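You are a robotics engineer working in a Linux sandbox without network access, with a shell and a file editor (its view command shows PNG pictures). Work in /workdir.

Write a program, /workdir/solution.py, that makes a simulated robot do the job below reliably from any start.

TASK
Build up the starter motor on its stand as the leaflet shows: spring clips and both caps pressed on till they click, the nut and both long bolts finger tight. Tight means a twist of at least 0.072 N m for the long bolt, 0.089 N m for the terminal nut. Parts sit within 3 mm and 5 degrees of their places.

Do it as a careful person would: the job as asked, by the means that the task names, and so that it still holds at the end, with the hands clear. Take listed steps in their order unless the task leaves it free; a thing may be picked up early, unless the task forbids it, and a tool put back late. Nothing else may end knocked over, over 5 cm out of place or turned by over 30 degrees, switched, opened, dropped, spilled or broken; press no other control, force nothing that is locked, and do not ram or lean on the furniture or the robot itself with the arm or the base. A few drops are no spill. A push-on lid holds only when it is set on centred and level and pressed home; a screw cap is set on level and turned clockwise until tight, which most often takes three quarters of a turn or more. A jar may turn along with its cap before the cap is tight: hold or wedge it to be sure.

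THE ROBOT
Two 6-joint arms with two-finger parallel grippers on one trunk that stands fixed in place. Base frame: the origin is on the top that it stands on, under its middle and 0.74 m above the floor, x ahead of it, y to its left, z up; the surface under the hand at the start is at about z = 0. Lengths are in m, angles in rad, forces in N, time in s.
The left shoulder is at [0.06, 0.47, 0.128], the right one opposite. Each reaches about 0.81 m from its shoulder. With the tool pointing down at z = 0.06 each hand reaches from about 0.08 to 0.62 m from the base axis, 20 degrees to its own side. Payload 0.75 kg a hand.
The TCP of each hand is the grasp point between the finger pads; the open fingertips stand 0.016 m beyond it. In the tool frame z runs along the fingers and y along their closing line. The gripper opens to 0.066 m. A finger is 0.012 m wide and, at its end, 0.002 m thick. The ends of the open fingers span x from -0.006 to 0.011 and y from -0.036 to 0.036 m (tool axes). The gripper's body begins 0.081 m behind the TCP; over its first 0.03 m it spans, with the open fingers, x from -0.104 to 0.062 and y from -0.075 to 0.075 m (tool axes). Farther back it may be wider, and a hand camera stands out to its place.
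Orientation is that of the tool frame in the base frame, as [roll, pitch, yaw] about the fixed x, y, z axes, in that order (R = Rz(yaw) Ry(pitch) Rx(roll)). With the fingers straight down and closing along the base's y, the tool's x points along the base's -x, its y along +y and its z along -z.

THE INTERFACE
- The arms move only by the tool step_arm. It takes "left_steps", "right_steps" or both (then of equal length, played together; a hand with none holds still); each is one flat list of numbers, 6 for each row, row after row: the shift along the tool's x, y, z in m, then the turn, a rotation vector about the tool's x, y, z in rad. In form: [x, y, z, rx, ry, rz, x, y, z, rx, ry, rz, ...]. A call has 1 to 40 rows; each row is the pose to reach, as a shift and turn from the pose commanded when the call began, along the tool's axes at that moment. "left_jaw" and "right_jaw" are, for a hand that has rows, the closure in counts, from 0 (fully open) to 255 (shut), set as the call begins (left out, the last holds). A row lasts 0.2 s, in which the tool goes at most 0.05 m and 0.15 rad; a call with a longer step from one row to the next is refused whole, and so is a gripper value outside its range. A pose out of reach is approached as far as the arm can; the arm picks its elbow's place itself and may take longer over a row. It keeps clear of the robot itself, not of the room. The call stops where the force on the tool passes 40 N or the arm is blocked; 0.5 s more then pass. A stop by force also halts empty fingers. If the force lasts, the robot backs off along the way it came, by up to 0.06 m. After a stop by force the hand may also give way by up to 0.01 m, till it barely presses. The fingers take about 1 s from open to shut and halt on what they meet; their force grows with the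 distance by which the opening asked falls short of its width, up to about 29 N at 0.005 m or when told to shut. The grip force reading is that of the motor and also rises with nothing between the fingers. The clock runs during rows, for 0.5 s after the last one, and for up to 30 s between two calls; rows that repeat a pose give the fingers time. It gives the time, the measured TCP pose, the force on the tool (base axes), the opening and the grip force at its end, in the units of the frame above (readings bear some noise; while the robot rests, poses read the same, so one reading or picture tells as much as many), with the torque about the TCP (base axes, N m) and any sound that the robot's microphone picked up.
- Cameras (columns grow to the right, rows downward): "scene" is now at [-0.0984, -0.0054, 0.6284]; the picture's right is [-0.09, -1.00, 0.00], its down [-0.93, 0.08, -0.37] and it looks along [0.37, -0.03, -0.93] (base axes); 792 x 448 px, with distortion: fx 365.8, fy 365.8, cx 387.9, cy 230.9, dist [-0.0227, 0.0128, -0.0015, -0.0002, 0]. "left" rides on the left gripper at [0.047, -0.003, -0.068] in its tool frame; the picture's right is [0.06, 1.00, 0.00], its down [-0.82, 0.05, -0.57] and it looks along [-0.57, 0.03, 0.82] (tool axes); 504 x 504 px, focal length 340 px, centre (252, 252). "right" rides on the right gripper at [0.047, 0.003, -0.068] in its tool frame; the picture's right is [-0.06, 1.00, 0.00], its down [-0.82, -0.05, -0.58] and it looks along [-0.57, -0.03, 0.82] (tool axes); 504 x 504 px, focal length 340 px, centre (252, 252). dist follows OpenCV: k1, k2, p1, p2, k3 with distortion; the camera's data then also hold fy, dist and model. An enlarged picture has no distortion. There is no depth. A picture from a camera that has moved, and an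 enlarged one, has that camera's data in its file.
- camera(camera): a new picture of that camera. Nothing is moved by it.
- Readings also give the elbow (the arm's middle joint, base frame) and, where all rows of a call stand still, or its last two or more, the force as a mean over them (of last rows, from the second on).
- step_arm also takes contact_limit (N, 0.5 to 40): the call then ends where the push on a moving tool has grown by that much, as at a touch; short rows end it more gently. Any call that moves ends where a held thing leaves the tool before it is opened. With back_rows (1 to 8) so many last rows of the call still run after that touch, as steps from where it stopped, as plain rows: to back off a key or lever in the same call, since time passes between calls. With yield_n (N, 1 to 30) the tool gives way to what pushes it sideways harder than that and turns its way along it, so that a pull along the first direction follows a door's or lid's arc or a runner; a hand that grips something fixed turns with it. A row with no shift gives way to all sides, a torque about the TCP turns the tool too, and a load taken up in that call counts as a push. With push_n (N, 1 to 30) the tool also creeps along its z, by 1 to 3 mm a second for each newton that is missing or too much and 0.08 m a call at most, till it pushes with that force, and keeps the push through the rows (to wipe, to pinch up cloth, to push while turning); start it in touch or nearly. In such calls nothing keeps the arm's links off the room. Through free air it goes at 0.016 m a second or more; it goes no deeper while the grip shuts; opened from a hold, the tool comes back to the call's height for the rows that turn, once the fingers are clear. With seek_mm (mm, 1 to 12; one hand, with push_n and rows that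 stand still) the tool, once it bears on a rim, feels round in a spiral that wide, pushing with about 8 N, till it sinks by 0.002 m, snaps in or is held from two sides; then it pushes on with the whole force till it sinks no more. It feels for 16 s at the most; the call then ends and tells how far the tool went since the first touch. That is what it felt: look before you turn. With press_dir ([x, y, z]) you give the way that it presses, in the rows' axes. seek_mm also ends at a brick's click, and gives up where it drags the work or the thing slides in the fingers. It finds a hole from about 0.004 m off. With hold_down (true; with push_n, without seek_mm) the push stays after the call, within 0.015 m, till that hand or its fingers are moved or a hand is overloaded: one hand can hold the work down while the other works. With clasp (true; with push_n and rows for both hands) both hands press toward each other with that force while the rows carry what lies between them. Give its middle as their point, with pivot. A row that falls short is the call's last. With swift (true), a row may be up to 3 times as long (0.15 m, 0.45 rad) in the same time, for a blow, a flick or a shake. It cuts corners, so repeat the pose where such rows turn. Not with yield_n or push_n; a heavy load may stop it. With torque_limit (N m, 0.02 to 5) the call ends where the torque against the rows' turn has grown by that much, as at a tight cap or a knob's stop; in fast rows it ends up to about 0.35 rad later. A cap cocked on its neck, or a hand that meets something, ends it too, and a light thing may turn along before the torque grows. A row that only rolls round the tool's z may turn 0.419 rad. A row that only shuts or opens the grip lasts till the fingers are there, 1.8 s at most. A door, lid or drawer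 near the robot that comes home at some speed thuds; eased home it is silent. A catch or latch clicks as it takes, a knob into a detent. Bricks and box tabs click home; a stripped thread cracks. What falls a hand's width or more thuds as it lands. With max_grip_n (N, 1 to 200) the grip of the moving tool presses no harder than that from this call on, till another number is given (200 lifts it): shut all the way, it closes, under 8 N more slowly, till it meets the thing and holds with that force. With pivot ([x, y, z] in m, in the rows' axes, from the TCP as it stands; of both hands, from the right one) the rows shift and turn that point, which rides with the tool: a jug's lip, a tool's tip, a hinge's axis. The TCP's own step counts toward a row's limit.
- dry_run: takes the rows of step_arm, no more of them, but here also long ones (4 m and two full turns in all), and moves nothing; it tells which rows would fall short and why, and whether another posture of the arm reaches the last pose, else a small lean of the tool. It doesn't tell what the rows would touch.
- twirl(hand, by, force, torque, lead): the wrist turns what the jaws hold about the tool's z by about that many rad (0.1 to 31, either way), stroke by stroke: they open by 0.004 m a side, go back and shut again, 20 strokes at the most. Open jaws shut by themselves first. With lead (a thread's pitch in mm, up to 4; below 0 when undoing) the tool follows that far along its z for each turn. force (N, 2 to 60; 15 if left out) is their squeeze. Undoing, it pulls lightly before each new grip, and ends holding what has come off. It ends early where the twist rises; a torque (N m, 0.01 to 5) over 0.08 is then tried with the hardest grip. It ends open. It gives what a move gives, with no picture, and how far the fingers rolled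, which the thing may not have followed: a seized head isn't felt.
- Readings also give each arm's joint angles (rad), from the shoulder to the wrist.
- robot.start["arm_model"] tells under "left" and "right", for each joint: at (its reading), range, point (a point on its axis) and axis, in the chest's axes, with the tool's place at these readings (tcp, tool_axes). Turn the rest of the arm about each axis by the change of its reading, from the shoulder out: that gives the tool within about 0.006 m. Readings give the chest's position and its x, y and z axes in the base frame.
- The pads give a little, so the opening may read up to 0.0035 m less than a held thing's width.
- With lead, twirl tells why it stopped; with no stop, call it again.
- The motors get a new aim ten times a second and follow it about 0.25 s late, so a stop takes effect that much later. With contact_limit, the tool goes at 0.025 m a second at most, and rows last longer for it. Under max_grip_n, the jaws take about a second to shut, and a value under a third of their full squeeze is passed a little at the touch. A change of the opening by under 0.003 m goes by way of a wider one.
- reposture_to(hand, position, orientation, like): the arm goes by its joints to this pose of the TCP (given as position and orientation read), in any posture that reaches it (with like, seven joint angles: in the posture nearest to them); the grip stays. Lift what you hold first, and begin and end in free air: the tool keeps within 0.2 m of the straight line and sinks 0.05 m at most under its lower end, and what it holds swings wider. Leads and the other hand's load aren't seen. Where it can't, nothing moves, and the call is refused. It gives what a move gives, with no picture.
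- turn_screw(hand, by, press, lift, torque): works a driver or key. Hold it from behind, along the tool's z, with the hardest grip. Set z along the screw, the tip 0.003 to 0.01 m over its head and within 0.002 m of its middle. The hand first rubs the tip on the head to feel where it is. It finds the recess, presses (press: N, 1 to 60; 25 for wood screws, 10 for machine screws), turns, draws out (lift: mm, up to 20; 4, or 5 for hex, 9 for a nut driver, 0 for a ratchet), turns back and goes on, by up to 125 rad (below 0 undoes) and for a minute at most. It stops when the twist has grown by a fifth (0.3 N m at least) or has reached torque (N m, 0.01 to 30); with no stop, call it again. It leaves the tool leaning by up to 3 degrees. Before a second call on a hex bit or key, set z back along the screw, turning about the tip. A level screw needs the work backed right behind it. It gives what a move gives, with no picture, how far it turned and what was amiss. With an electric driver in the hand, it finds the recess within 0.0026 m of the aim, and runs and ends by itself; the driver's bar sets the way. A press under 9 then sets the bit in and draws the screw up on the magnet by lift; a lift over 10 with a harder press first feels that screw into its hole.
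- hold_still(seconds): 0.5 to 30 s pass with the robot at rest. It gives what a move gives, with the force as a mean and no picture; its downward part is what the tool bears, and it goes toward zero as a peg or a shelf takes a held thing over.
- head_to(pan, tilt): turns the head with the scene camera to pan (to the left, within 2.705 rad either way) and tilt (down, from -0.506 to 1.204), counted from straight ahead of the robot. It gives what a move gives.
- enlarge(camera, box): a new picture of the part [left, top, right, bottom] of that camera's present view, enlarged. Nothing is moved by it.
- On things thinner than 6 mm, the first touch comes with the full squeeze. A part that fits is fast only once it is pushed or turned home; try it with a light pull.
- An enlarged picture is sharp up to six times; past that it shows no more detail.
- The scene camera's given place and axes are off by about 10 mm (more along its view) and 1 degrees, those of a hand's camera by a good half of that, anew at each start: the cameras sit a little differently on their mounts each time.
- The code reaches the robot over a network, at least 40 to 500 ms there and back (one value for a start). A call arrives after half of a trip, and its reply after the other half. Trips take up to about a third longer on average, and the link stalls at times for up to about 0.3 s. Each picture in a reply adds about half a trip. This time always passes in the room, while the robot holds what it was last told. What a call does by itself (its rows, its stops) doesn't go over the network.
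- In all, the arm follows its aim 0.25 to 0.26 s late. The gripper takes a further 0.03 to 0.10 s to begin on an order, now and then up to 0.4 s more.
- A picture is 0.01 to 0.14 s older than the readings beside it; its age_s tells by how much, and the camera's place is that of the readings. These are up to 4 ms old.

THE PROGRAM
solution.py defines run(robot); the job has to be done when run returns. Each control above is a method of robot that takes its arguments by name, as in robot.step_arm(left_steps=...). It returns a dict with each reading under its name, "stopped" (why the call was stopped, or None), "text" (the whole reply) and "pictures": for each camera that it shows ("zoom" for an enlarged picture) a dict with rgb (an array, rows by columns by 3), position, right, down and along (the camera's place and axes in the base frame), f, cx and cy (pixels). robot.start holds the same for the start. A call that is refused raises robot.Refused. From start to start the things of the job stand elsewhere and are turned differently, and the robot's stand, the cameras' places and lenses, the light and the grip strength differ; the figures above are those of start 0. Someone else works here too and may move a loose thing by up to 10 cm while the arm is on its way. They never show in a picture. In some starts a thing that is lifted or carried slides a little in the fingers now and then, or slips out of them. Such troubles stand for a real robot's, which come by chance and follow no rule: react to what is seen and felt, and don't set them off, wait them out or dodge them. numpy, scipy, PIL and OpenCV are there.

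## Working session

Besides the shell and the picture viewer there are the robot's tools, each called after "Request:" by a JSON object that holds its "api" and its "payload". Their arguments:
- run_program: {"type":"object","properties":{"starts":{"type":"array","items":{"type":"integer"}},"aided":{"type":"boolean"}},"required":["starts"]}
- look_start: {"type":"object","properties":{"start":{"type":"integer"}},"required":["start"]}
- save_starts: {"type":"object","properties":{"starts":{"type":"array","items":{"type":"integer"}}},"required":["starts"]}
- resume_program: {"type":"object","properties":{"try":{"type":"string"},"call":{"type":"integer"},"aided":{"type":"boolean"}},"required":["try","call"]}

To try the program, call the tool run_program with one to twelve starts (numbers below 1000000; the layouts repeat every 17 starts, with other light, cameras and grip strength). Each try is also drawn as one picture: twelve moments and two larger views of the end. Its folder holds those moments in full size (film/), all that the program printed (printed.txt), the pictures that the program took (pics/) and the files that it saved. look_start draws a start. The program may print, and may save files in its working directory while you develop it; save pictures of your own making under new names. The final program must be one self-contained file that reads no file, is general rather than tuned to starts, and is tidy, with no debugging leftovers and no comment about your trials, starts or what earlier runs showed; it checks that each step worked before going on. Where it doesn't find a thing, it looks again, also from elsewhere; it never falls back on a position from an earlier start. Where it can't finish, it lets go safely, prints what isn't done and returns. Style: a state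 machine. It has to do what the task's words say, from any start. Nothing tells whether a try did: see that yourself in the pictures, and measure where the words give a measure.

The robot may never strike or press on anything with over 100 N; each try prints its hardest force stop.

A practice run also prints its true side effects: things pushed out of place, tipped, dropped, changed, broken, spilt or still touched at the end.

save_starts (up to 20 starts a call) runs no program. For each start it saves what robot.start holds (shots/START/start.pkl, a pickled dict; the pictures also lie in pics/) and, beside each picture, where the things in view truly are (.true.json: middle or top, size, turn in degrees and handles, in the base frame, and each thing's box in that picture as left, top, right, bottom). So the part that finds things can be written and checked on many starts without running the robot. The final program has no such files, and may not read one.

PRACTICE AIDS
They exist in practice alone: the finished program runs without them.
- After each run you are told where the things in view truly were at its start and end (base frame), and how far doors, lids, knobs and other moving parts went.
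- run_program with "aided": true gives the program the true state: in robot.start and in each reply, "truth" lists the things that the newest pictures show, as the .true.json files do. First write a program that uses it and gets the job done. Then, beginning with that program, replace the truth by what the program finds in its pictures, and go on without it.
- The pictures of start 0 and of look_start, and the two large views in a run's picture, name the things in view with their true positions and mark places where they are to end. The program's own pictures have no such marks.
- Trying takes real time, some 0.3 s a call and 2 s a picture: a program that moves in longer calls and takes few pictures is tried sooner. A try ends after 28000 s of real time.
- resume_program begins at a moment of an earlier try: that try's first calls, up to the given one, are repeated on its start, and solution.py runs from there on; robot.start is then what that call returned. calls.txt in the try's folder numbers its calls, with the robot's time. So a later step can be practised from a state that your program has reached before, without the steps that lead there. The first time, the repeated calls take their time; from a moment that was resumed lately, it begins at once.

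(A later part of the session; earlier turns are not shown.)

```bash
cd /workdir && cat src/60_job*
```

```text
# ---------------------------------------------------------------- the job

class Job:
    """A state machine: each state is a method that does one thing, checks it and names the next state."""

    ATTEMPTS = 12

    def __init__(self, robot):
        self.robot, self.table = robot, Table(robot)
        self.hands = {side: Hand(robot, side, self.table) for side in ("left", "right")}
        self.todo, self.failures, self.tried = list(STEPS), 0, []
        self.hand = self.hands["left"]
        self.part = self.grip = self.hole = self.lifted = self.turn = self.level = self.aim = self.misses = None
        self.axis = self.sweep = None

    @property
    def step(self):
        return self.todo[0]

    @property
    def spent(self):
        return self.failures > self.ATTEMPTS

    @property
    def clicked(self):
        return self.table.clicks > 0

    @property
    def proud(self):
        """How far above its seat the part should stand for now."""
        return 0 if self.step.click and self.clicked else self.step.proud

    def run(self, state):
        while state:
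            checkpoint(self, state)
            try:
                state = state()
            except Exception as trouble:
                log("trouble", self, trouble)
                print(f"Trouble: {trouble}.")
                self.failures += 1
                state = None if self.failures > self.ATTEMPTS + 2 else self.recover
        print("Not done: " + ", ".join(step.kind.name for step in self.todo) if self.todo else "The motor is built up.")

    # ------------------------------------------------------------ finding and taking a part

    def prepare(self):
        self.robot.head_to(pan=0, tilt=1.2)
        self.table.room.put("unseen", np.eye(4), [(200, 0, 300, 450, 0, 200)])
        for hand in self.hands.values():
            hand.regain_command()
            hand.park()
        del self.table.room.things["unseen"]
        return self.survey

    def survey(self):
        for hand in self.hands.values():
            hand.park()
        if self.failures > 5 and self.part:
            self.hand.unlearn()
        self.table.survey([step.kind for step in self.todo], self.step.kind if self.failures else None)
        log("survey", self, [part.kind for part in self.table.loose if tilt_of(part.T) > 0.6])
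        return self.choose

    def search(self):
        """Looks for the next part with the hands' cameras, where the head's does not show it."""
        kind = self.step.kind
        for hand in sorted(self.hands.values(), key=lambda hand: hand is not self.hand):
            self.use(hand)
            for x, y, yaw in ((170, 220, 1.2), (20, 150, 2.0), (20, 300, 2.0), (330, 100, 1.2), (330, 330, 0.4)):
                goal = hand.facing(np.array([x, hand.sign * y, 0]), 330, self.failures % 3 * 0.3 - hand.sign * yaw, 0.3)
                q, wanted = hand.reach(goal), [kind]
                if q is not None and hand.gap(q, hand_points(OPEN)) > 12:
                    hand.travel(goal, OPEN)
                    self.table.find_loose([hand.picture()], wanted, kind)
                    if not wanted:
                        return self.choose
        self.table.refuted.clear()
        raise Trouble(f"the {kind.name} is not to be seen")

    def use(self, hand):
        """Makes this hand the working one, with the other one out of its way."""
        if self.hand is not hand:
            self.hand.park()
        self.hand = hand
        if not hand.calibrated:
            hand.calibrate()

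    def choose(self):
        """Takes the part for the next step, and the hand on its side."""
        if not self.todo:
            return self.finish
        parts = [part for part in self.table.loose if part.kind is self.step.kind]
        if not parts:
            self.failures += 1
            return self.survey if self.failures < 2 else self.finish if self.spent else self.search
        self.part = max(parts, key=lambda part: self.table.room.gap(part.T[None, :3, 3] + (0, 0, 10), (part, "table")))
        self.use(self.hands["left" if self.part.T[1, 3] > 0 else "right"])
        return self.examine

    def examine(self):
        """After trouble a part on the table may have fallen over; a look from aslant tells how it stands or lies."""
        hand, part, kind = self.hand, self.part, self.part.kind
        if self.failures and kind.rests and apply(part.T, kind.outside)[:, 2].min() < 2.5:
            middle = apply(part.T, (0, 0, kind.height / 2))
            yaws = np.array([0, 1, -1, 2, -2, 3, -3, 4]) * np.pi / 4 + np.sin(2 * self.failures) - hand.sign * 1.2
            for goal in islice(hand.viewpoints(middle, 125 + kind.height, yaws, -0.25, (part,)), 1):
                hand.travel(goal, OPEN)
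                view = hand.picture()
                hand.sight_loose(view, part, hand.sight_lie(view, part))
                log("part", self, part.T, part.T)
        return self.plan

    def best_turn(self, hand, hold):
        """How well, and turned which way, the hand can set the part on its seat if it holds it so."""
        step, seat, ranked = self.step, self.table.seat(self.step), []
        for turn in np.radians(range(0, 360, step.kind.period if step.kind.period >= 180 else 30)):
            goal = seat @ flat(0, 0, 0, turn) @ inv(hold)
            facing = np.arctan2(-goal[1, 0], -goal[0, 0]) - yaw_of(self.table.stand)
            off = min([abs(wrap(facing - aim)) for aim in np.radians(step.aims)], default=0)
            q = hand.reach(flat(0, 0, step.entry + 15) @ goal) if off < 0.6 else None
            if q is not None and q[2] > 0.4:
                room = hand.gap(q, hand_points(OPEN / 2), [*self.table.fitted.values(), "stand"])
                ranked.append((min(room, 15) / 5 - 5 * off - abs(q[5]) - abs(q[3]), turn))
        return max(ranked, default=None)

    def best_grip(self, awkward):
        """The grip that leaves the hand most room at the part and, if it can be had, serves at the seat."""
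        hand, part, best = self.hand, self.part, None
        grips = part.kind.grips(part.T, awkward)
        for grip in grips:
            goal = part.T @ grip.T
            leeway = hand.leeway(goal, grip.opening)
            room = hand.clearance(goal, grip.opening, grip.span[0], (part,)) if leeway > -5 else -np.inf
            failed = sum(np.linalg.norm(twist(inv(T) @ goal) * (1, 1, 1, 40, 40, 40)) < 6 for T in self.tried)
            grip.merit += min(3 * room - 4, room, 8 + room / 10) + 2 * min(0, leeway - 4) - 6 * (not grip.final) - 3 * failed
        for grip in sorted(grips, key=lambda grip: -grip.merit)[:120 if awkward else 30]:
            if grip.merit <= (best.merit if best else -40):
                break
            if grip.final and self.best_turn(hand, inv(grip.T)) is None:
                grip.final, grip.merit = False, grip.merit - (np.inf if part.kind.lean else 6)
            if grip.merit > (best.merit if best else -40) and hand.allowed(part.T @ grip.T, grip.opening):
                best = grip
        return best

    def plan(self):
        """Settles on a grip: a handy one if it has room, or else an awkward one or one of the other hand."""
        first = self.hand
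        other, = (hand for hand in self.hands.values() if hand is not first)
        plans = []
        for hand, awkward in ((first, False), (first, True), (other, False))[:3 if abs(self.part.T[1, 3]) < 150 else 2]:
            if all(grip.merit < -3 for _, grip in plans):
                self.use(hand)
                plans += [(hand, grip) for grip in [self.best_grip(awkward)] if grip]
        if not plans:
            self.table.forget(self.part)
            raise Trouble(f"the {self.part.kind.name} is out of reach")
        hand, self.grip = max(plans, key=lambda plan: plan[1].merit)
        log("grips", self, self.grip.merit, hand.side, np.degrees(np.pi - tilt_of(self.part.T @ self.grip.T)), self.grip.opening, self.grip.final)
        self.use(hand)
        return self.approach

    def approach(self):
        """Goes over the part and finds it with the hand's camera; plans anew where it stands otherwise than thought."""
        hand, part, kind = self.hand, self.part, self.part.kind
        before, standing = part.T, tilt_of(part.T) < 0.6
        distance = max(40, kind.height - kind.tips + 10) if standing else 50
        hand.travel(short_of(part.T @ self.grip.T, distance, self.grip.endwise), self.grip.opening)
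        hand.sight_loose(hand.picture(), part, before)
        log("part", self, before, part.T)
        change = twist(inv(before) @ part.T)
        if np.linalg.norm(change[:3]) < 6 and np.linalg.norm(change[3:]) < 0.25:
            return self.grasp
        self.failures += 0.5
        return self.finish if self.spent else self.plan

    def grasp(self):
        hand, part, grip = self.hand, self.part, self.grip
        hand.lower(part.T @ grip.T, 0, grip.endwise)
        hand.shut_on(part.kind, grip.span)
        hold = inv(hand.tool) @ part.T
        hold[1, 3] = inv(grip.T)[1, 3]
        hand.carry(part, hold)
        self.table.forget(part)
        standing = tilt_of(part.T) < 0.6
        if part.kind.lean and part.T[2, 3] < 10:
            self.hole = part.T[:3, 3] if standing else None
        hand.rise(self.step.entry + 10 if standing and part.T[2, 3] > 10 else 65 if part.kind.lean else 30)
        hand.check_held()
        self.lifted = hand.tool
        self.failures += not grip.final
        return self.size_up if grip.final else self.set_down

    def size_up(self):
        """Looks how the part sits in the fingers, over the place that it was lifted from."""
        hand = self.hand
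        if np.linalg.norm(hand.miss(self.lifted)) > 5:
            hand.travel(self.lifted)
        hand.check_held(hand.picture(), plain=True)
        return self.bring

    def landings(self):
        """Tool poses that set the held part down at a free place, those with most room now and for the next grip first."""
        hand, kind = self.hand, self.part.kind
        if kind.lean and self.hole is not None:
            places, U = [self.hole], inv(hand.hold)
        else:
            places, U = self.table.free_places(hand.sign)[:10], kind.landing(hand.hold)[1]
        following = U @ hand.hold @ max(kind.grips(U @ hand.hold, False), key=lambda grip: grip.merit).T
        spots = [flat(*at) @ turn for at in places for turn in turns(range(0, 360, 30))]
        rooms = [min(hand.clearance(spot @ T, hand.span[1] + 10, hand.span[0]) for T in (U, following)) for spot in spots]
        return [spots[i] @ U for i in np.argsort(rooms)[::-1][:20] if rooms[i] > -np.inf]

    def set_down(self):
        """Sets the held part down, as nearly upright as it goes, where it can be taken anew."""
        hand, part, kind = self.hand, self.part, self.part.kind
        goal = next((goal for goal in self.landings() if hand.allowed(goal)), None)
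        if goal is None:
            raise Trouble(f"there is no place for the {kind.name}")
        log("landing", self, goal[:3, 3], np.degrees(np.pi - tilt_of(goal)), np.degrees(tilt_of(goal @ hand.hold)))
        hand.travel(flat(0, 0, 65 if kind.lean else 20) @ goal)
        hand.check_held()
        hand.lower(flat(0, 0, 2) @ goal)
        hand.move(flat(0, 0, -1) @ goal, pace=3, push=2)
        T = hand.tool @ hand.hold
        hand.let_go(10)
        self.table.put(part, T if tilt_of(T) > 0.6 else flat(*T[:2, 3], 4 * bool(kind.lean), yaw_of(T)))
        self.table.loose.append(part)
        hand.rise(max(35, kind.height - kind.tips + 10))
        return self.finish if self.spent else self.examine

    # ------------------------------------------------------------ fitting it

    def goal(self, rise=0.0):
        """The tool pose that has the held part so far over its seat."""
        return flat(*self.aim, rise) @ self.table.seat(self.step) @ flat(0, 0, 0, self.turn) @ inv(self.hand.hold)

    def height(self):
        """How far over its seat the held part is."""
        return -self.hand.miss(self.goal())[2]

    def bring(self):
        """Carries the part over its seat, turned the way that suits the hand best."""
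        best = self.best_turn(self.hand, self.hand.hold)
        if best is None:
            raise Trouble(f"the place of the {self.step.kind.name} is out of reach")
        self.turn, self.level, self.misses, self.aim = best[1], self.step.entry, [], np.zeros(2)
        self.hand.travel(self.goal(self.level + 8))
        self.table.clicks = min(self.table.clicks, 0)
        return self.align

    def align(self):
        """Lines the part up with its seat by what the camera shows of both."""
        hand, base = self.hand, self.table.base_of(self.step)
        for _ in range(3):
            view = hand.picture()
            hand.check_held(view)
            hand.sight_motor(view)
            if base:
                seen = hand.sight(view, base.kind.shape, base.T, spread(0.3, 0.3, 0.1, 0.1, 0.1, 0.4), self.table.screens(base))
                if seen is not None:
                    self.table.put(base, flat(*seen[:2, 3], base.T[2, 3], yaw_of(seen)))
            goal = self.goal(self.level + 4)
            off, turn = hand.miss(goal), rotvec(goal @ inv(hand.tool))
            log("align", self, off, np.degrees(turn))
            if np.hypot(*off[:2]) < 2.5 and abs(off[2]) < 6 and np.linalg.norm(turn) < 0.035:
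                break
            hand.move(goal, pace=4)
        return self.insert

    def insert(self):
        """Lowers the part by stages, and stops where it does not follow."""
        hand, step = self.hand, self.step
        above, first = self.goal(self.level + 2), max(self.level - 4.5, step.proud)
        hand.move(above, pace=3)
        hand.settle(above)
        log("entry", self, hand.miss(above))
        for rise in np.linspace(first, step.proud, int((first - step.proud) / 7 + 1.9)):
            last = rise <= step.proud
            hand.move(self.goal(rise), pace=3.5, push=0)
            log("stage", self, rise, hand.miss(self.goal(rise)))
            if (1.2 if last else 2.8) < self.height() - rise < 6.5:
                hand.move(self.goal(rise), pace=3, push=3)
                log("pushed", self, rise, hand.miss(self.goal(rise)))
            if self.height() > rise + (step.drop if last else 2.8):
                return self.back_off
        if not hand.holds:
            raise Trouble(f"the {step.kind.name} is no longer in the hand")
        return self.press if step.click else self.release

    def back_off(self):
        """The part bears on a rim: lifts it off, and aims where the opening most likely is.
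        The camera tells least about where it lies along the fingers' width."""
        hand, step = self.hand, self.step
        self.misses.append(self.aim - hand.miss(self.goal())[:2])
        if len(self.misses) > 7:
            raise Trouble(f"the {step.kind.name} does not go in")
        self.level = self.height() if self.height() < step.entry - 10 else max(self.height(), step.entry)
        places = np.mgrid[-3:3.1:0.2, -3:3.1:0.2].reshape(2, -1).T
        doubt = np.array([1.1, 0.6]) * (1 + self.failures % 3 / 2)
        chance = np.exp(-0.5 * ((places @ hand.tool[:2, :2] / doubt) ** 2).sum(1))
        for miss in self.misses:
            chance *= 1 - 0.9 * np.exp(-0.5 * ((places - miss) ** 2).sum(1) / 0.6 ** 2)
        self.aim = places[chance.argmax()]
        log("missed", self, self.misses[-1], self.height(), self.aim)
        hand.move(self.goal(self.level + 4), pace=3)
        return self.align

    def bear_down(self, forces):
        for force in forces:
            if not self.clicked:
                self.hand.move(flat(0, 0, -1) @ self.hand.tool, pace=3, push=force)
                log("pressed", self, force, self.hand.tool[:3, 3], self.hand.width, self.table.clicks)

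    def press(self):
        """Presses the part home, ever harder, till it clicks."""
        self.bear_down((5, 8, 11, 14))
        if not self.clicked:
            self.hand.relax()
            self.hand.check_held(self.hand.picture())
            log("unclicked", self, self.height())
            if self.height() > self.step.proud + 2:
                return self.back_off
        return self.release

    def release(self):
        """Lets go; a part that has clicked is kept pressed meanwhile, or the hand would pull it off again."""
        kind = self.part.kind
        self.hand.let_go(10, 4 if self.clicked else 0)
        self.hand.rise(max(35, kind.height - kind.tips + 10))
        return self.verify

    def poke(self):
        """Presses with the shut fingertips on a part that has not clicked, then on its fellows, one of which may have come undone."""
        hand, kind = self.hand, self.step.kind
        facing = np.arctan2(-hand.tool[1, 0], -hand.tool[0, 0])
        for step in [self.step] + [step for step in self.table.fitted if step.kind is kind]:
            if not self.clicked:
                yaw = np.radians(step.aims[0]) + yaw_of(self.table.stand) if step.aims else facing
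                goal = upright(*apply(self.table.seat(step), (0, 0, kind.height + step.proud)), yaw) @ pose((-4, 0, -FINGERTIPS))
                hand.travel(flat(0, 0, 12) @ goal, 0)
                hand.sight_motor(hand.picture())
                hand.lower(flat(0, 0, 1) @ goal)
                hand.move(flat(0, 0, -step.proud) @ goal, pace=2, push=2)
                self.bear_down((5, 8, 11, 14, 18))
                hand.move(flat(0, 0, 22) @ goal, pace=8)
        if not self.clicked:
            raise Trouble(f"the {kind.name} does not click")
        return self.inspect

    def offset(self, T):
        """How far a pose of the part lies beside its place and above it, and its lean and turn in degrees."""
        step = self.step
        U = inv(self.table.seat(step)) @ T
        turn = wrap(yaw_of(U), np.radians(step.kind.period)) if step.kind.period >= 180 else 0
        return np.hypot(*U[:2, 3]), U[2, 3], np.degrees(tilt_of(U)), np.degrees(abs(turn))

    def accept(self, seen):
        """If the part is seen in its place, notes it there and names the next state."""
        step, seat = self.step, self.table.seat(self.step)
        aside, above, lean, turn = self.offset(seen)
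        unclicked = step.click and not self.clicked
        if aside < 2.5 and -3.5 < above < 2.8 + self.proud and max(lean, turn * max(1, step.kind.radius / 22)) < (12 if unclicked else 4.5):
            self.table.forget(self.part)
            self.table.put(self.part, flat(*(seat[:2, 3] + np.clip((seen - seat)[:2, 3], -1.2, 1.2)), seat[2, 3], yaw_of(seen)))
            return self.poke if unclicked else self.tighten if step.torque else self.book
        return None

    def verify(self):
        """Looks whether the part has stayed where the hand left it, and whether that is its place."""
        hand, part, step = self.hand, self.part, self.step
        view = hand.picture()
        hand.sight_motor(view, [(part.kind.shape, part.T, 1.5)])
        expected = flat(*self.table.seat(step)[:3, 3] + (0, 0, self.proud), yaw_of(part.T))
        seen = hand.sight(view, part.kind.shape, expected, spread(0.6, 0.6, 2.5, 1, 1, 2), self.table.screens(part), part.kind.spins, 0.4)
        log("verify", self, self.table.seat(step), part.T, seen)
        self.level = step.proud
        return seen is not None and self.accept(seen) or self.inspect

    def tighten(self):
        """Brings the open hand down on the axis of a nut or bolt, with the wrist wound back."""
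        hand, part, kind = self.hand, self.part, self.step.kind
        goals = [part.T @ upright(0, 0, kind.tips + FINGERTIPS, turn) for turn in np.radians(HEXAGON)]
        ways = [(q, goal) for goal in goals if (q := hand.reach(goal)) is not None]
        if not ways:
            raise Trouble(f"the {kind.name} is out of reach")
        self.sweep = hand.roll_range(ways[0][0])
        log("range", self, *self.sweep)
        q, goal = min(ways, key=lambda way: (way[0][5] < self.sweep[0], way[0][5]))
        self.axis = goal @ flat(0, 0, 0, -q[5])
        hand.travel(flat(0, 0, self.level + 25) @ goal, kind.width + 9)
        hand.lower(flat(0, 0, self.level) @ goal)
        return self.stroke

    def stroke(self):
        """Turns the part as far as the wrist goes. It is done when it is tight and all the way down its thread."""
        hand, step, kind = self.hand, self.step, self.step.kind
        hand.hover(flat(0, 0, max(self.level, 0)) @ self.axis @ flat(0, 0, 0, hand.q[5]))
        hand.shut_on(kind, (kind.width, kind.width))
        hand.move(hand.tool, push=2)
        start = hand.q[5]
        free = hand.roll(self.sweep[1] - start, 0.27 if self.level > 0.9 else 0.15, torque_limit=step.torque + 0.02)
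        tight, lost = not free and hand.holds and self.wrench(), not hand.holds
        self.level -= max(hand.q[5] - start, 1.5) * step.pitch / 2 / np.pi
        log("rolled", self, self.level, hand.miss(flat(0, 0, max(self.level, 0)) @ self.axis), hand.twist_felt * 100)
        self.table.put(self.part, flat(*self.part.T[:3, 3], yaw_of(hand.tool @ upright(0, 0, 0))))
        hand.relax(kind.width + 9)
        if self.level < -3 or tight and self.level > 1.2:
            raise Trouble(f"the {kind.name} does not screw down as it should")
        if tight:
            hand.rise(30)
            return self.book
        if lost:
            raise Trouble(f"the fingers slipped off the {kind.name}")
        hand.roll(-np.floor((hand.q[5] - self.sweep[0]) / (np.pi / 3)) * np.pi / 3, 0.41)
        return self.stroke

    def wrench(self):
        """Turns on by small steps; tells whether the twist rose well over what counts as tight."""
        hand, most = self.hand, 0.0
        for _ in range(10):
            hand.roll(0.02, 0.02)
            most = max(most, hand.twist_felt)
            log("twisted", self, 100 * hand.twist_felt, hand.width)
            if most > self.step.torque + 0.07:
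                break
        return most > self.step.torque + 0.035

    def book(self):
        self.table.fitted[self.todo.pop(0)] = self.part
        self.part, self.grip, self.failures, self.tried, self.table.clicks = None, None, 0, [], 0
        return self.choose

    def finish(self):
        for hand in self.hands.values():
            hand.park()

    # ------------------------------------------------------------ after trouble

    def recover(self):
        """Gets the hand clear, and takes the step up again from a state that fits."""
        hand, spent = self.hand, self.spent
        if self.table.stand is None or not self.todo:
            return None if spent else self.prepare
        at_motor = np.linalg.norm((hand.tool - self.table.stand)[:2, 3]) < 110
        if self.grip:
            self.tried.append(self.part.T @ self.grip.T)
        if hand.part and hand.holds:
            hand.rise(np.clip(self.step.entry + 10 - self.height(), 10, 150) if at_motor and self.misses is not None else 20)
            anew = not self.grip.final or self.failures % 2 == 0 and not hand.part.kind.lean
            return self.set_down if spent or anew else self.size_up
        hand.carry(None)
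        if self.part not in self.table.loose:
            self.table.forget(self.part)
        hand.picture()
        hand.let_go(12)
        hand.rise(50)
        hand.picture()
        return self.finish if spent else self.inspect if at_motor and self.part else self.survey

    def inspect(self):
        """Looks at the seat from two sides. A part that sits askew there is taken again."""
        hand, part, step = self.hand, self.part, self.step
        seat, views = self.table.seat(step), []
        inward = np.radians(step.aims[0]) + yaw_of(self.table.stand) if step.aims else -hand.sign * 1.2
        for turn in (0.6, -0.6, 0, 1.3, -1.3):
            goal = hand.facing(apply(seat, (0, 0, part.kind.height)), 150, inward + turn, -0.15)
            q = hand.reach(goal)
            if len(views) < 2 and q is not None and hand.gap(q, hand_points(OPEN)) > 8:
                hand.travel(goal, OPEN)
                views.append(hand.picture())
                hand.sight_motor(views[-1])
        others = self.table.screens(Part(part.kind, seat), part)
        fits = [locate(views, part.kind.shape, seat @ flat(0, 0, rise), doubt, others, part.kind.turns(15), tries=5)
                for rise, doubt in ((self.proud, spread(0.8, 0.8, 3, 1.5, 1.5, 5)), (min(step.entry, 8), spread(3, 3, 5, 10, 10, 8)))
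                if views]
        for fit in fits:
            log("inspected", self, fit.score, fit.count, inv(seat) @ fit.T)
        fit = max(fits, key=lambda fit: fit.score - 0.05 * (fit is not fits[0]), default=None)
        if fit is None or fit.score < 0.4:
            self.table.forget(part)
            return self.survey
        self.table.put(part, fit.T)
        self.level = np.clip(self.offset(fit.T)[1] + 0.5, 0, step.proud)
        stuck = step.click and not self.clicked and self.failures % 3 >= 2
        return not stuck and self.accept(fit.T) or self.plan
```

```bash
cd /workdir && cat src/50_arm*
```

```text
# ---------------------------------------------------------------- one arm

class Trouble(Exception):
    """A step did not go as it should."""


def upright(x, y, z, yaw=0.0, lean=0.0):
    """A tool pose with the fingers down; at yaw 0 its camera looks ahead, and a lean makes it look steeper."""
    return flat(x, y, z, yaw) @ pose(turn=(0, np.pi + lean, 0))


def short_of(goal, distance, endwise=False):
    """The tool pose so far above the goal, or so far back along the fingers."""
    return goal @ pose((0, 0, -distance)) if endwise else flat(0, 0, distance) @ goal


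class Arm:
    """Moves one hand to true poses.

    The readings come from the motors, so a Kalman filter learns from pictures how the true hand lies to
    them. The joints are soft and stick, so each is commanded past its aim by what it is known to trail.
    """

    BASE, ZEROS, SAG, MOUNT, PLAY = slice(0, 4), slice(4, 10), slice(10, 13), slice(13, 19), slice(19, 25)
    PLAY_SIZE = 0.0008
    STIFFNESS = np.array([43, 265, 227, 10.4, 37, 10.4])                 # N m for each rad
    TRAIL_DOUBT = np.array([1.2, 3, 2.5, 1.5, 1.5, 1.5]) / 1000
    JITTER = np.array([0.8, 1.5, 3, 1, 2, 1.5]) / 1000
    CROSSING = 92.0                                                      # the least height of a way across the table

    def __init__(self, robot, side, room):
        self.robot, self.side, self.room = robot, side, room
        self.load, self.weight, self.foot = np.zeros((0, 3)), 0.0, np.array([0, 0, FINGERTIPS])
        model, start = robot.start["arm_model"][side], robot.start
        self.joints = [j for j, axis in enumerate(model["axis"]) if np.any(axis)]
        chest = np.eye(4)
        chest[:3, :3], chest[:3, 3] = np.transpose(start["chest axes"]), 1000 * np.array(start["chest position"])
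        self.axes = np.array(model["axis"])[self.joints] @ chest[:3, :3].T
        self.axes /= np.linalg.norm(self.axes, axis=1)[:, None]
        self.pivots = apply(chest, 1000 * np.array(model["point"])[self.joints])
        self.rest, self.limits = np.array(model["at"])[self.joints], np.array(model["range"])[self.joints]
        self.limits[[2, 4], 0] = 0.25, 0.2                               # with elbow or wrist straight the arm cannot be steered
        self.q = self.rest.copy()
        self.rest_pose = self.command = self._read_pose(start)
        self.lens = inv(self.rest_pose) @ View(start["pictures"][side]).T
        self.unlearn()
        self.heading, self.trim = np.zeros(6), np.zeros((6, 2))
        self.trim_doubt = self.TRAIL_DOUBT[:, None, None] ** 2 * np.eye(2)
        self.reply, self.width, self.guessing = start, 1000 * start[side + "_width"], False

    def unlearn(self):
        """Takes the readings as they come again, with all their doubt."""
        self.x, self.calibrated = np.zeros(25), False
        self.P = np.diag(np.r_[2.5, 2.5, 1.5, 0.005, [0.02] * 3, [0.04] * 3, [0.004] * 3,
                               5, 5, 12, [0.009] * 3, [self.PLAY_SIZE] * 6] ** 2)

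    def _read_pose(self, reply):
        turn = Rotation.from_euler("xyz", reply[self.side + "_orientation"]).as_rotvec()
        return pose(1000 * np.array(reply[self.side + "_position"]), turn)

    def chain(self, q):
        """The tool pose at these joint angles, each joint's pivot, and how each joint moves the tool."""
        T, pivots, axes = np.eye(4), [], []
        for axis, pivot, turn in zip(self.axes, self.pivots, q - self.rest):
            pivots.append(apply(T, pivot))
            axes.append(T[:3, :3] @ axis)
            step = pose(turn=axis * turn)
            step[:3, 3] = pivot - step[:3, :3] @ pivot
            T = T @ step
        T, pivots, axes = T @ self.rest_pose, np.array(pivots), np.array(axes)
        return T, pivots, np.c_[np.cross(axes, T[:3, 3] - pivots), axes].T

    def solve(self, T, q):
        """The joint angles near q that give this pose by the plain chain, or None."""
        for _ in range(25):
            now, _, J = self.chain(q)
            error = np.r_[T[:3, 3] - now[:3, 3], rotvec(T @ inv(now))]
            if np.abs(error[:3]).max() < 0.005 and np.abs(error[3:]).max() < 2e-5:
                return q
            step = np.linalg.lstsq(J, error, rcond=None)[0]
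            q = q + step * min(1.0, 0.4 / np.abs(step).max())
        return None

    def loads(self, q):
        """How hard the arm's weight bears on shoulder, elbow and wrist, each about 1 at full stretch."""
        T, pivots, J = self.chain(q)
        out = np.cross(J[3:, 1], (0, 0, 1))
        upper, fore, hand = np.diff(np.vstack([pivots[[1, 2, 4]], T[:3, 3]]) @ out)
        return np.array([(1.3 * upper + fore + 0.3 * hand) / 500, (fore + 0.3 * hand) / 300, hand / 200])

    def _slack(self, q, x):
        slack = x[self.ZEROS] + x[self.PLAY]
        slack[[1, 2, 4]] += x[self.SAG] * self.loads(q)
        return slack

    def _base(self, x):
        return flat(180, 0) @ flat(*x[self.BASE]) @ flat(-180, 0)

    def tool_at(self, q, x=None):
        x = self.x if x is None else x
        return self._base(x) @ self.chain(q + self._slack(q, x))[0]

    def mount(self, x=None):
        error = (self.x if x is None else x)[self.MOUNT]
        return self.lens @ pose(error[:3], error[3:])

    @property
    def tool(self):
        return self.tool_at(self.q)

    def joints_for(self, T, q=None):
        """The readings at which the tool truly stands at T, or None where it cannot."""
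        q = self.q if q is None else q
        bent = self.solve(inv(self._base(self.x)) @ T, q + self._slack(q, self.x))
        if bent is None:
            return None
        found = bent - self._slack(bent, self.x)
        return found if (self.spare(found) > np.minimum(0.05, self.spare(q) - 0.01)).all() else None

    def spare(self, q):
        """How far each joint is from its limits."""
        return np.minimum(q - self.limits[:, 0], self.limits[:, 1] - q)

    def reach(self, T):
        """The readings for a pose anywhere on the table, with the elbow up, or None."""
        q = np.array([0, 0, 1.5, 0, 1.6, 0])
        bearing = lambda U: np.arctan2(*(apply(U, (0, 0, -200)) - self.pivots[0])[1::-1])
        q[0] = wrap(bearing(T) - bearing(self.chain(q)[0])) * np.sign(self.axes[0, 2])
        U, _, J = self.chain(q)
        q[5] = np.clip(wrap(yaw_of(T @ inv(U))) * np.sign(J[5, 5]), -2.9, 2.9)
        return self.joints_for(T, q)

    def _sensitivity(self, predict):
        T = predict(self.x)
        return T, np.array([twist(inv(T) @ predict(self.x + d)) * 1e5 for d in np.eye(25) * 1e-5]).T

    def _camera_at(self, x):
        return self.tool_at(self.q, x) @ self.mount(x)

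    def camera_doubt(self):
        """The camera's pose, and its covariance in the camera's own axes."""
        T, H = self._sensitivity(self._camera_at)
        return T, H @ self.P @ H.T

    def _learn(self, predict, seen, cov):
        before = self.x.copy()
        for _ in range(3):
            T, H = self._sensitivity(predict)
            gain = self.P @ H.T @ np.linalg.inv(H @ self.P @ H.T + cov)
            self.x = before + gain @ (twist(inv(T) @ seen) + H @ (self.x - before))
        self.P = self.P - gain @ H @ self.P
        self.P = (self.P + self.P.T) / 2

    def learn_camera(self, seen, cov):
        self._learn(self._camera_at, seen, cov + spread(0.08, 0.08, 0.08, 0.03, 0.03, 0.03))

    def learn_mount(self, seen, cov):
        self._learn(self.mount, seen, cov + spread(0.1, 0.1, 0.1, 0.05, 0.05, 0.05))

    def _note(self, reading):
        q, keep = self.solve(reading, self.q), np.ones(25)
        if q is None:
            q = np.array(self.reply[self.side + "_joint angles"])[self.joints]
        keep[self.PLAY] = np.exp(-np.abs(q - self.q).max() / 0.3)
        self.x = self.x * keep
        self.P = self.P * np.outer(keep, keep) + np.diag((1 - keep ** 2) * self.PLAY_SIZE ** 2)
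        keep = np.exp(-np.abs(q - self.q)[:5].max() / 1.5)
        self.trim = self.trim * keep
        self.trim_doubt = self.trim_doubt * keep ** 2 + (1 - keep ** 2) * self.TRAIL_DOUBT[:, None, None] ** 2 * np.eye(2)
        self.q = q

    def take(self, reply):
        """Takes in the readings of a reply."""
        self.reply, self.width = reply, 1000 * reply[self.side + "_width"]
        reading = self._read_pose(reply)
        if np.abs(np.array(reply[self.side + "_joint angles"])[self.joints] - self.q).max() > 0.5:
            self.q = np.array(reply[self.side + "_joint angles"])[self.joints]
            self.x[self.PLAY] = 0
        self._note(reading)
        if reply["stopped"]:
            self.command = reading

    def picture(self, box=None):
        """A view from the hand's camera, of the whole field or enlarged."""
        if box is None:
            picture = self.robot.camera(camera=self.side)["pictures"][self.side]
        else:
            picture = self.robot.enlarge(camera=self.side, box=box)["pictures"]["zoom"]
        view = View(picture)
        self._note(view.T @ inv(self.lens))
        view.T = self._camera_at(self.x)
        return view

    def lag(self, q, heading, push=0.0):
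        """How far each joint's command has to lead it, moving the given way (0: amid its dead band)
        and pushing down with so many N."""
        load = self.loads(q)[0]
        droop = np.array([0, 6 - 24 * load, -4, 0, 0, 0]) / 1000 + self.trim[:, 0]
        friction = np.array([2.2, 6 + 13.5 * abs(load), 5.5, 1.5, 3.3, 2.5]) / 1000 + self.trim[:, 1]
        T, _, J = self.chain(q + self._slack(q, self.x))
        lever = T[:3, :3] @ self.load.mean(0) if len(self.load) else np.zeros(3)
        rise = J[2] + np.cross(J[3:].T, lever)[:, 2]
        return droop + friction * heading + (self.weight - push) * rise / 1000 / self.STIFFNESS

    def learn_lag(self, aim, moved):
        """Learns from where the joints that were moved through free air have come to rest."""
        for j in np.flatnonzero(moved):
            h, doubt = np.array([1, self.heading[j]]), self.trim_doubt[j]
            gain = doubt @ h / (h @ doubt @ h + self.JITTER[j] ** 2)
            self.trim[j] += gain * np.clip(aim[j] - self.q[j], -4 * self.TRAIL_DOUBT[j], 4 * self.TRAIL_DOUBT[j])
            self.trim_doubt[j] += (0.2 * self.TRAIL_DOUBT[j]) ** 2 * np.eye(2) - np.outer(gain, h @ doubt)

    def send(self, commands, jaw=None, **options):
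        """Plays a list of commanded poses, one a row, with further rows where a step is too long."""
        rows, last = [], self.command
        for T in commands:
            step = twist(inv(last) @ T)
            n = int(max(np.linalg.norm(step[:3]) / 48, np.linalg.norm(step[3:]) / 0.145)) + 1
            rows += [last @ pose(step[:3] * i / n, step[3:] * i / n) for i in range(1, n + 1)]
            last = T
        if jaw is not None:
            options[self.side + "_jaw"] = int(round(np.clip(255 * (1 - jaw / OPEN), 0, 255)))
        while rows:
            steps = np.array([twist(inv(self.command) @ T) for T in rows[:40]])
            sudden = np.flatnonzero(np.linalg.norm(np.diff(steps[:, 3:], axis=0), axis=1) > 0.149)
            n = sudden[0] + 1 if len(sudden) else len(steps)
            options[self.side + "_steps"] = (steps[:n] * (0.001, 0.001, 0.001, 1, 1, 1)).ravel().tolist()
            reply = self.robot.step_arm(**options)
            self.command, rows = rows[n - 1], rows[n:]
            self.take(reply)
            if reply["stopped"] or "out of reach" in reply["text"]:
                self.regain_command()
                raise Trouble(f"the {self.side} arm stopped short: {reply['stopped'] or 'out of reach'}")

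    def regain_command(self):
        """Gives the arm a known commanded pose again, where it stands. If that is refused, the pose is guessed for now."""
        T = self.chain(self.q + self.lag(self.q, np.zeros(6)))[0]
        turn = Rotation.from_matrix(T[:3, :3]).as_euler("xyz")
        self.heading, self.guessing = np.zeros(6), True
        if not self.reply["stopped"]:
            self.command = T
        with suppress(self.robot.Refused):
            reply = self.robot.reposture_to(hand=self.side, position=(T[:3, 3] / 1000).tolist(), orientation=turn.tolist(),
                                            like=list(self.reply[self.side + "_joint angles"]))
            self.command, self.guessing = T, False
            self.take(reply)

    def line(self, goals, pace=40.0, q=None):
        """Joint angles along straight lines through the goals, pace mm apart."""
        q = self.q if q is None else q
        last, path = self.tool_at(q), []
        for goal in goals:
            shift, turn = goal[:3, 3] - last[:3, 3], rotvec(goal @ inv(last))
            n = int(max(np.linalg.norm(shift) / pace, np.linalg.norm(turn) / min(0.12, pace / 150))) + 1
            for i in range(1, n + 1):
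                T = pose(last[:3, 3] + shift * i / n, turn * i / n)
                T[:3, :3] = T[:3, :3] @ last[:3, :3]
                q = self.joints_for(T, q)
                if q is None:
                    raise Trouble(f"the {self.side} hand cannot reach a pose")
                path.append(q)
            last = goal
        return path

    def swing(self, start, end):
        """Joint angles that go evenly from start to end, a row apart."""
        poses = [self.chain(start + (end - start) * t)[0] for t in np.linspace(0, 1, 7)]
        steps = np.array([twist(inv(a) @ b) for a, b in zip(poses, poses[1:])])
        n = int(6 * max(np.linalg.norm(steps[:, :3], axis=1).max() / 44, np.linalg.norm(steps[:, 3:], axis=1).max() / 0.135)) + 1
        return [start + (end - start) * i / n for i in range(1, n + 1)]

    def gap(self, q, hand, without=()):
        """How near the arm, the given points of its hand and its load come to anything."""
        T, pivots, J = self.chain(q + self._slack(q, self.x))
        base, heel = self._base(self.x), pivots[2] - 0.2 * np.cross(J[3:, 1], pivots[2] - pivots[1])
        joints = np.vstack([heel, pivots[2:5], apply(T, (0, 0, -130))])
        links = np.vstack([np.linspace(a, b, 6) for a, b in zip(joints, joints[1:])])
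        points = apply(base @ T, np.vstack([hand, self.load]))
        return min(self.room.gap(points, without), self.room.gap(apply(base, links), (self.side, *without)) - 25)

    def raised(self, q, height, pace=42):
        """The way up from q to this height, or as far as the arm gets. Close to the arm's own foot it slants outward."""
        T, path = self.tool_at(q), []
        outward = T[:2, 3] - self.pivots[0, :2]
        radius = np.linalg.norm(outward)
        for z in np.linspace(T[2, 3], height, int(max(height - T[2, 3], 0) / pace + 1.99))[1:]:
            aside = max(0, min(0.8 * (z - max(T[2, 3], 55)), 170 - radius))
            q = self.joints_for(flat(*outward * aside / radius, z - T[2, 3]) @ T, q)
            if q is None or q[2] < 0.3:
                break
            path.append(q)
        return path

    def route(self, end, width):
        """The lowest clear way to the joint angles end: up, across and down."""
        hand = hand_points(max(width, self.width))
        gap = lambda q: self.gap(q, hand, (self.side,))
        levels = np.maximum([self.tool[2, 3], self.tool_at(end)[2, 3]], self.CROSSING + self.foot[2])
        if np.abs(end - self.q).max() < 0.1:
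            levels = [self.tool[2, 3], self.tool_at(end)[2, 3]]
        tightest = min(gap(self.q), gap(end), 0) - 5
        for margin, detour in ((12, False), (12, True), (5, False), (5, True), (0, False), (tightest, False)):
            for height in [min(levels)] + list(np.arange(max(levels), 400, 20)):
                up, down = self.raised(self.q, height), self.raised(end, height, 24)
                stops = [(up or [self.q])[-1], (down or [end])[-1]]
                if detour:
                    middle = self.reach(upright(200, np.sign(self.pivots[0, 1]) * 230, np.clip(height, 150, 300)))
                    stops[1:1] = [np.r_[middle[:5], stop[5]] for stop in stops]
                across = [q for a, b in zip(stops, stops[1:]) for q in self.swing(a, b)]
                finer = [(a + b) / 2 for a, b in zip(stops[:1] + across, across)]
                if all(gap(q) > margin for q in stops[:1] + across + finer):
                    return up + across + (down[-2::-1] + [0.3 * down[0] + 0.7 * end, end] if down else [])
        raise Trouble(f"the {self.side} hand finds no clear way")

    def follow(self, path, rest=1, jaw=None, push=None, **options):
        """Leads each joint along the path by what it trails. With a push (N) it is to touch something."""
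        start = last = self.q
        commands = []
        for q in path:
            moving = np.abs(q - last) > 0.0007
            self.heading = np.where(moving, np.sign(q - last), self.heading)
            last = np.where(moving, q, last)
            commands.append(self.chain(q + self.lag(q, self.heading))[0])
        if push:
            commands += [self.chain(q + self.lag(q, self.heading, force))[0] for force in np.linspace(0, push, int(push / 3) + 2)[1:]]
        self.send(commands + commands[-1:] * rest, jaw, **options)
        log("follow", self, start, path, push, rest, last != start)
        if self.guessing:
            self.regain_command()
        elif push is None and rest:
            self.learn_lag(path[-1], last != start)

    def move(self, *goals, pace=40.0, **options):
        """Goes through the true poses in straight lines."""
        path = self.line(goals, pace)
        if max(abs(q[1] - self.q[1]) for q in path) < 0.01:
            self.heading[1], path = 0, [self.without_shoulder(q) for q in path]
        self.follow(path, **options)

    def without_shoulder(self, q):
        """The shoulder sticks most, so the other joints stand in for a small turn of it, at the cost of a slight lean."""
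        T, _, J = self.chain(q + self._slack(q, self.x))
        J = np.vstack([J[:3] + np.cross(J[3:].T, T[:3, :3] @ self.foot).T, 20 * J[3:]])
        turn = self.q[1] - q[1]
        return q + np.insert(np.linalg.lstsq(np.delete(J, 1, 1), -J[:, 1] * turn, rcond=None)[0], 1, turn)

    def travel(self, goal, jaw=None, rest=2):
        """Goes to a pose by a clear way."""
        end = self.reach(goal)
        if end is None:
            raise Trouble(f"the {self.side} hand cannot reach a pose")
        self.follow(self.route(end, jaw or 0), rest, jaw)

    def rise(self, height):
        """Goes up by so much, or as far as the arm gets."""
        top = self.tool[2, 3] + height
        self.follow(self.raised(self.q, top, 12) or [self.q], rest=2)

    def settle(self, goal, within=0.6):
        """Corrects the foot's place sideways, at about the height that it has."""
        for _ in range(2):
            miss = self.miss(goal)
            if np.hypot(*miss[:2]) < within:
                break
            self.move(flat(0, 0, -np.clip(miss[2], -1.5, 1.5)) @ goal, pace=10)

    def hover(self, goal):
        """Corrects the hand's place till it is near enough to the goal, and rather under than over it."""
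        for _ in range(5):
            miss = self.miss(goal)
            log("hover", self, miss)
            if np.hypot(*miss[:2]) < 1.8 and -1.3 < miss[2] < 1.8:
                break
            self.move(goal, pace=3)

    def relax(self, jaw=None, push=0.0):
        """Stops pushing, or pushes down with no more than so many N, without moving."""
        self.heading = np.zeros(6)
        self.send([self.chain(self.q + self.lag(self.q, self.heading, push))[0]], jaw)

    def roll(self, angle, pace, **options):
        """Turns the wrist alone, so many rad a row; tells whether it went all the way."""
        turns = np.linspace(0, angle, int(abs(angle) / pace) + 2)[1:]
        rows = np.c_[np.zeros((len(turns), 5)), turns].ravel().tolist()
        reply = self.robot.step_arm(**{self.side + "_steps": rows}, **options)
        self.command = self.command @ flat(0, 0, 0, angle)
        self.take(reply)
        if reply["stopped"] or "out of reach" in reply["text"]:
            self.regain_command()
            return False
        return True

    def objections(self, path):
        """Which of these joint angles the robot's own guard would not let the arm reach."""
        over = self.raised(path[0], 170, 200) or path[:1]
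        lead_in, steps = list(np.linspace(self.q, over[-1], 7)[1:]), [np.zeros(6)]
        for q in lead_in + list(path):
            step = twist(inv(self.command) @ self.chain(q)[0])
            other_way = step[3:] * (1 - 2 * np.pi / (np.linalg.norm(step[3:]) + 1e-9))
            steps.append(np.r_[step[:3] / 1000, min(step[3:], other_way, key=lambda turn: np.linalg.norm(turn - steps[-1][3:]))])
        answer = self.robot.dry_run(**{self.side + "_steps": np.ravel(steps[1:]).tolist()})["text"]
        short = re.search(r"fall short: row ([\d, ]+)", answer)
        log("guard", self, answer)
        rows = [int(row) - 1 - len(lead_in) for row in re.findall(r"\d+", short[1])] if short else []
        return [row for row in rows if row >= 0]

    def miss(self, goal):
        """How far the foot of the hand or its load is from where it would be with the tool at goal."""
        return apply(goal, self.foot) - apply(self.tool, self.foot)
```

```bash
cd /workdir && for s in 86 97 98 83 104 94; do echo "== $s"; cat runs/032_start$s/printed.txt | head -20; done; ls runs/032_start86
```

```text
== 86
Trouble: the terminal nut does not go in.
Trouble: the terminal nut does not go in.
Trouble: the fingers missed the brush.
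Trouble: the right arm stopped short: out of reach.
Trouble: the brush is out of reach.
Trouble: the brush is out of reach.
The motor is built up.
== 97
Trouble: the drive pinion is not where it was.
Trouble: the left arm stopped short: stopped in row 5 (left hand): the held thing left the tool; the commanded pose is now the measured one.
Trouble: the right arm stopped short: out of reach.
Trouble: the fingers missed the spring clip.
Trouble: the grey cap is not where it was.
The motor is built up.
== 98
Trouble: the terminal nut does not go in.
Trouble: the right arm stopped short: stopped in row 4 (right hand): the held thing left the tool; the commanded pose is now the measured one.
The motor is built up.
== 83
Trouble: the right arm stopped short: stopped in row 8 (right hand): the held thing left the tool; the commanded pose is now the measured one.
The motor is built up.
== 104
Trouble: the terminal nut does not go in.
Trouble: the red cap does not go in.
Trouble: the right arm stopped short: out of reach.
The motor is built up.
== 94
Trouble: the brush is not where it was.
Trouble: the fingers missed the brush.
Trouble: the brush is not where it was.
The motor is built up.
calls.txt
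ck.pkl
film
film.png
fits.pkl
log.pkl
note.txt
pics
printed.txt
servo.pkl
solution.py
```

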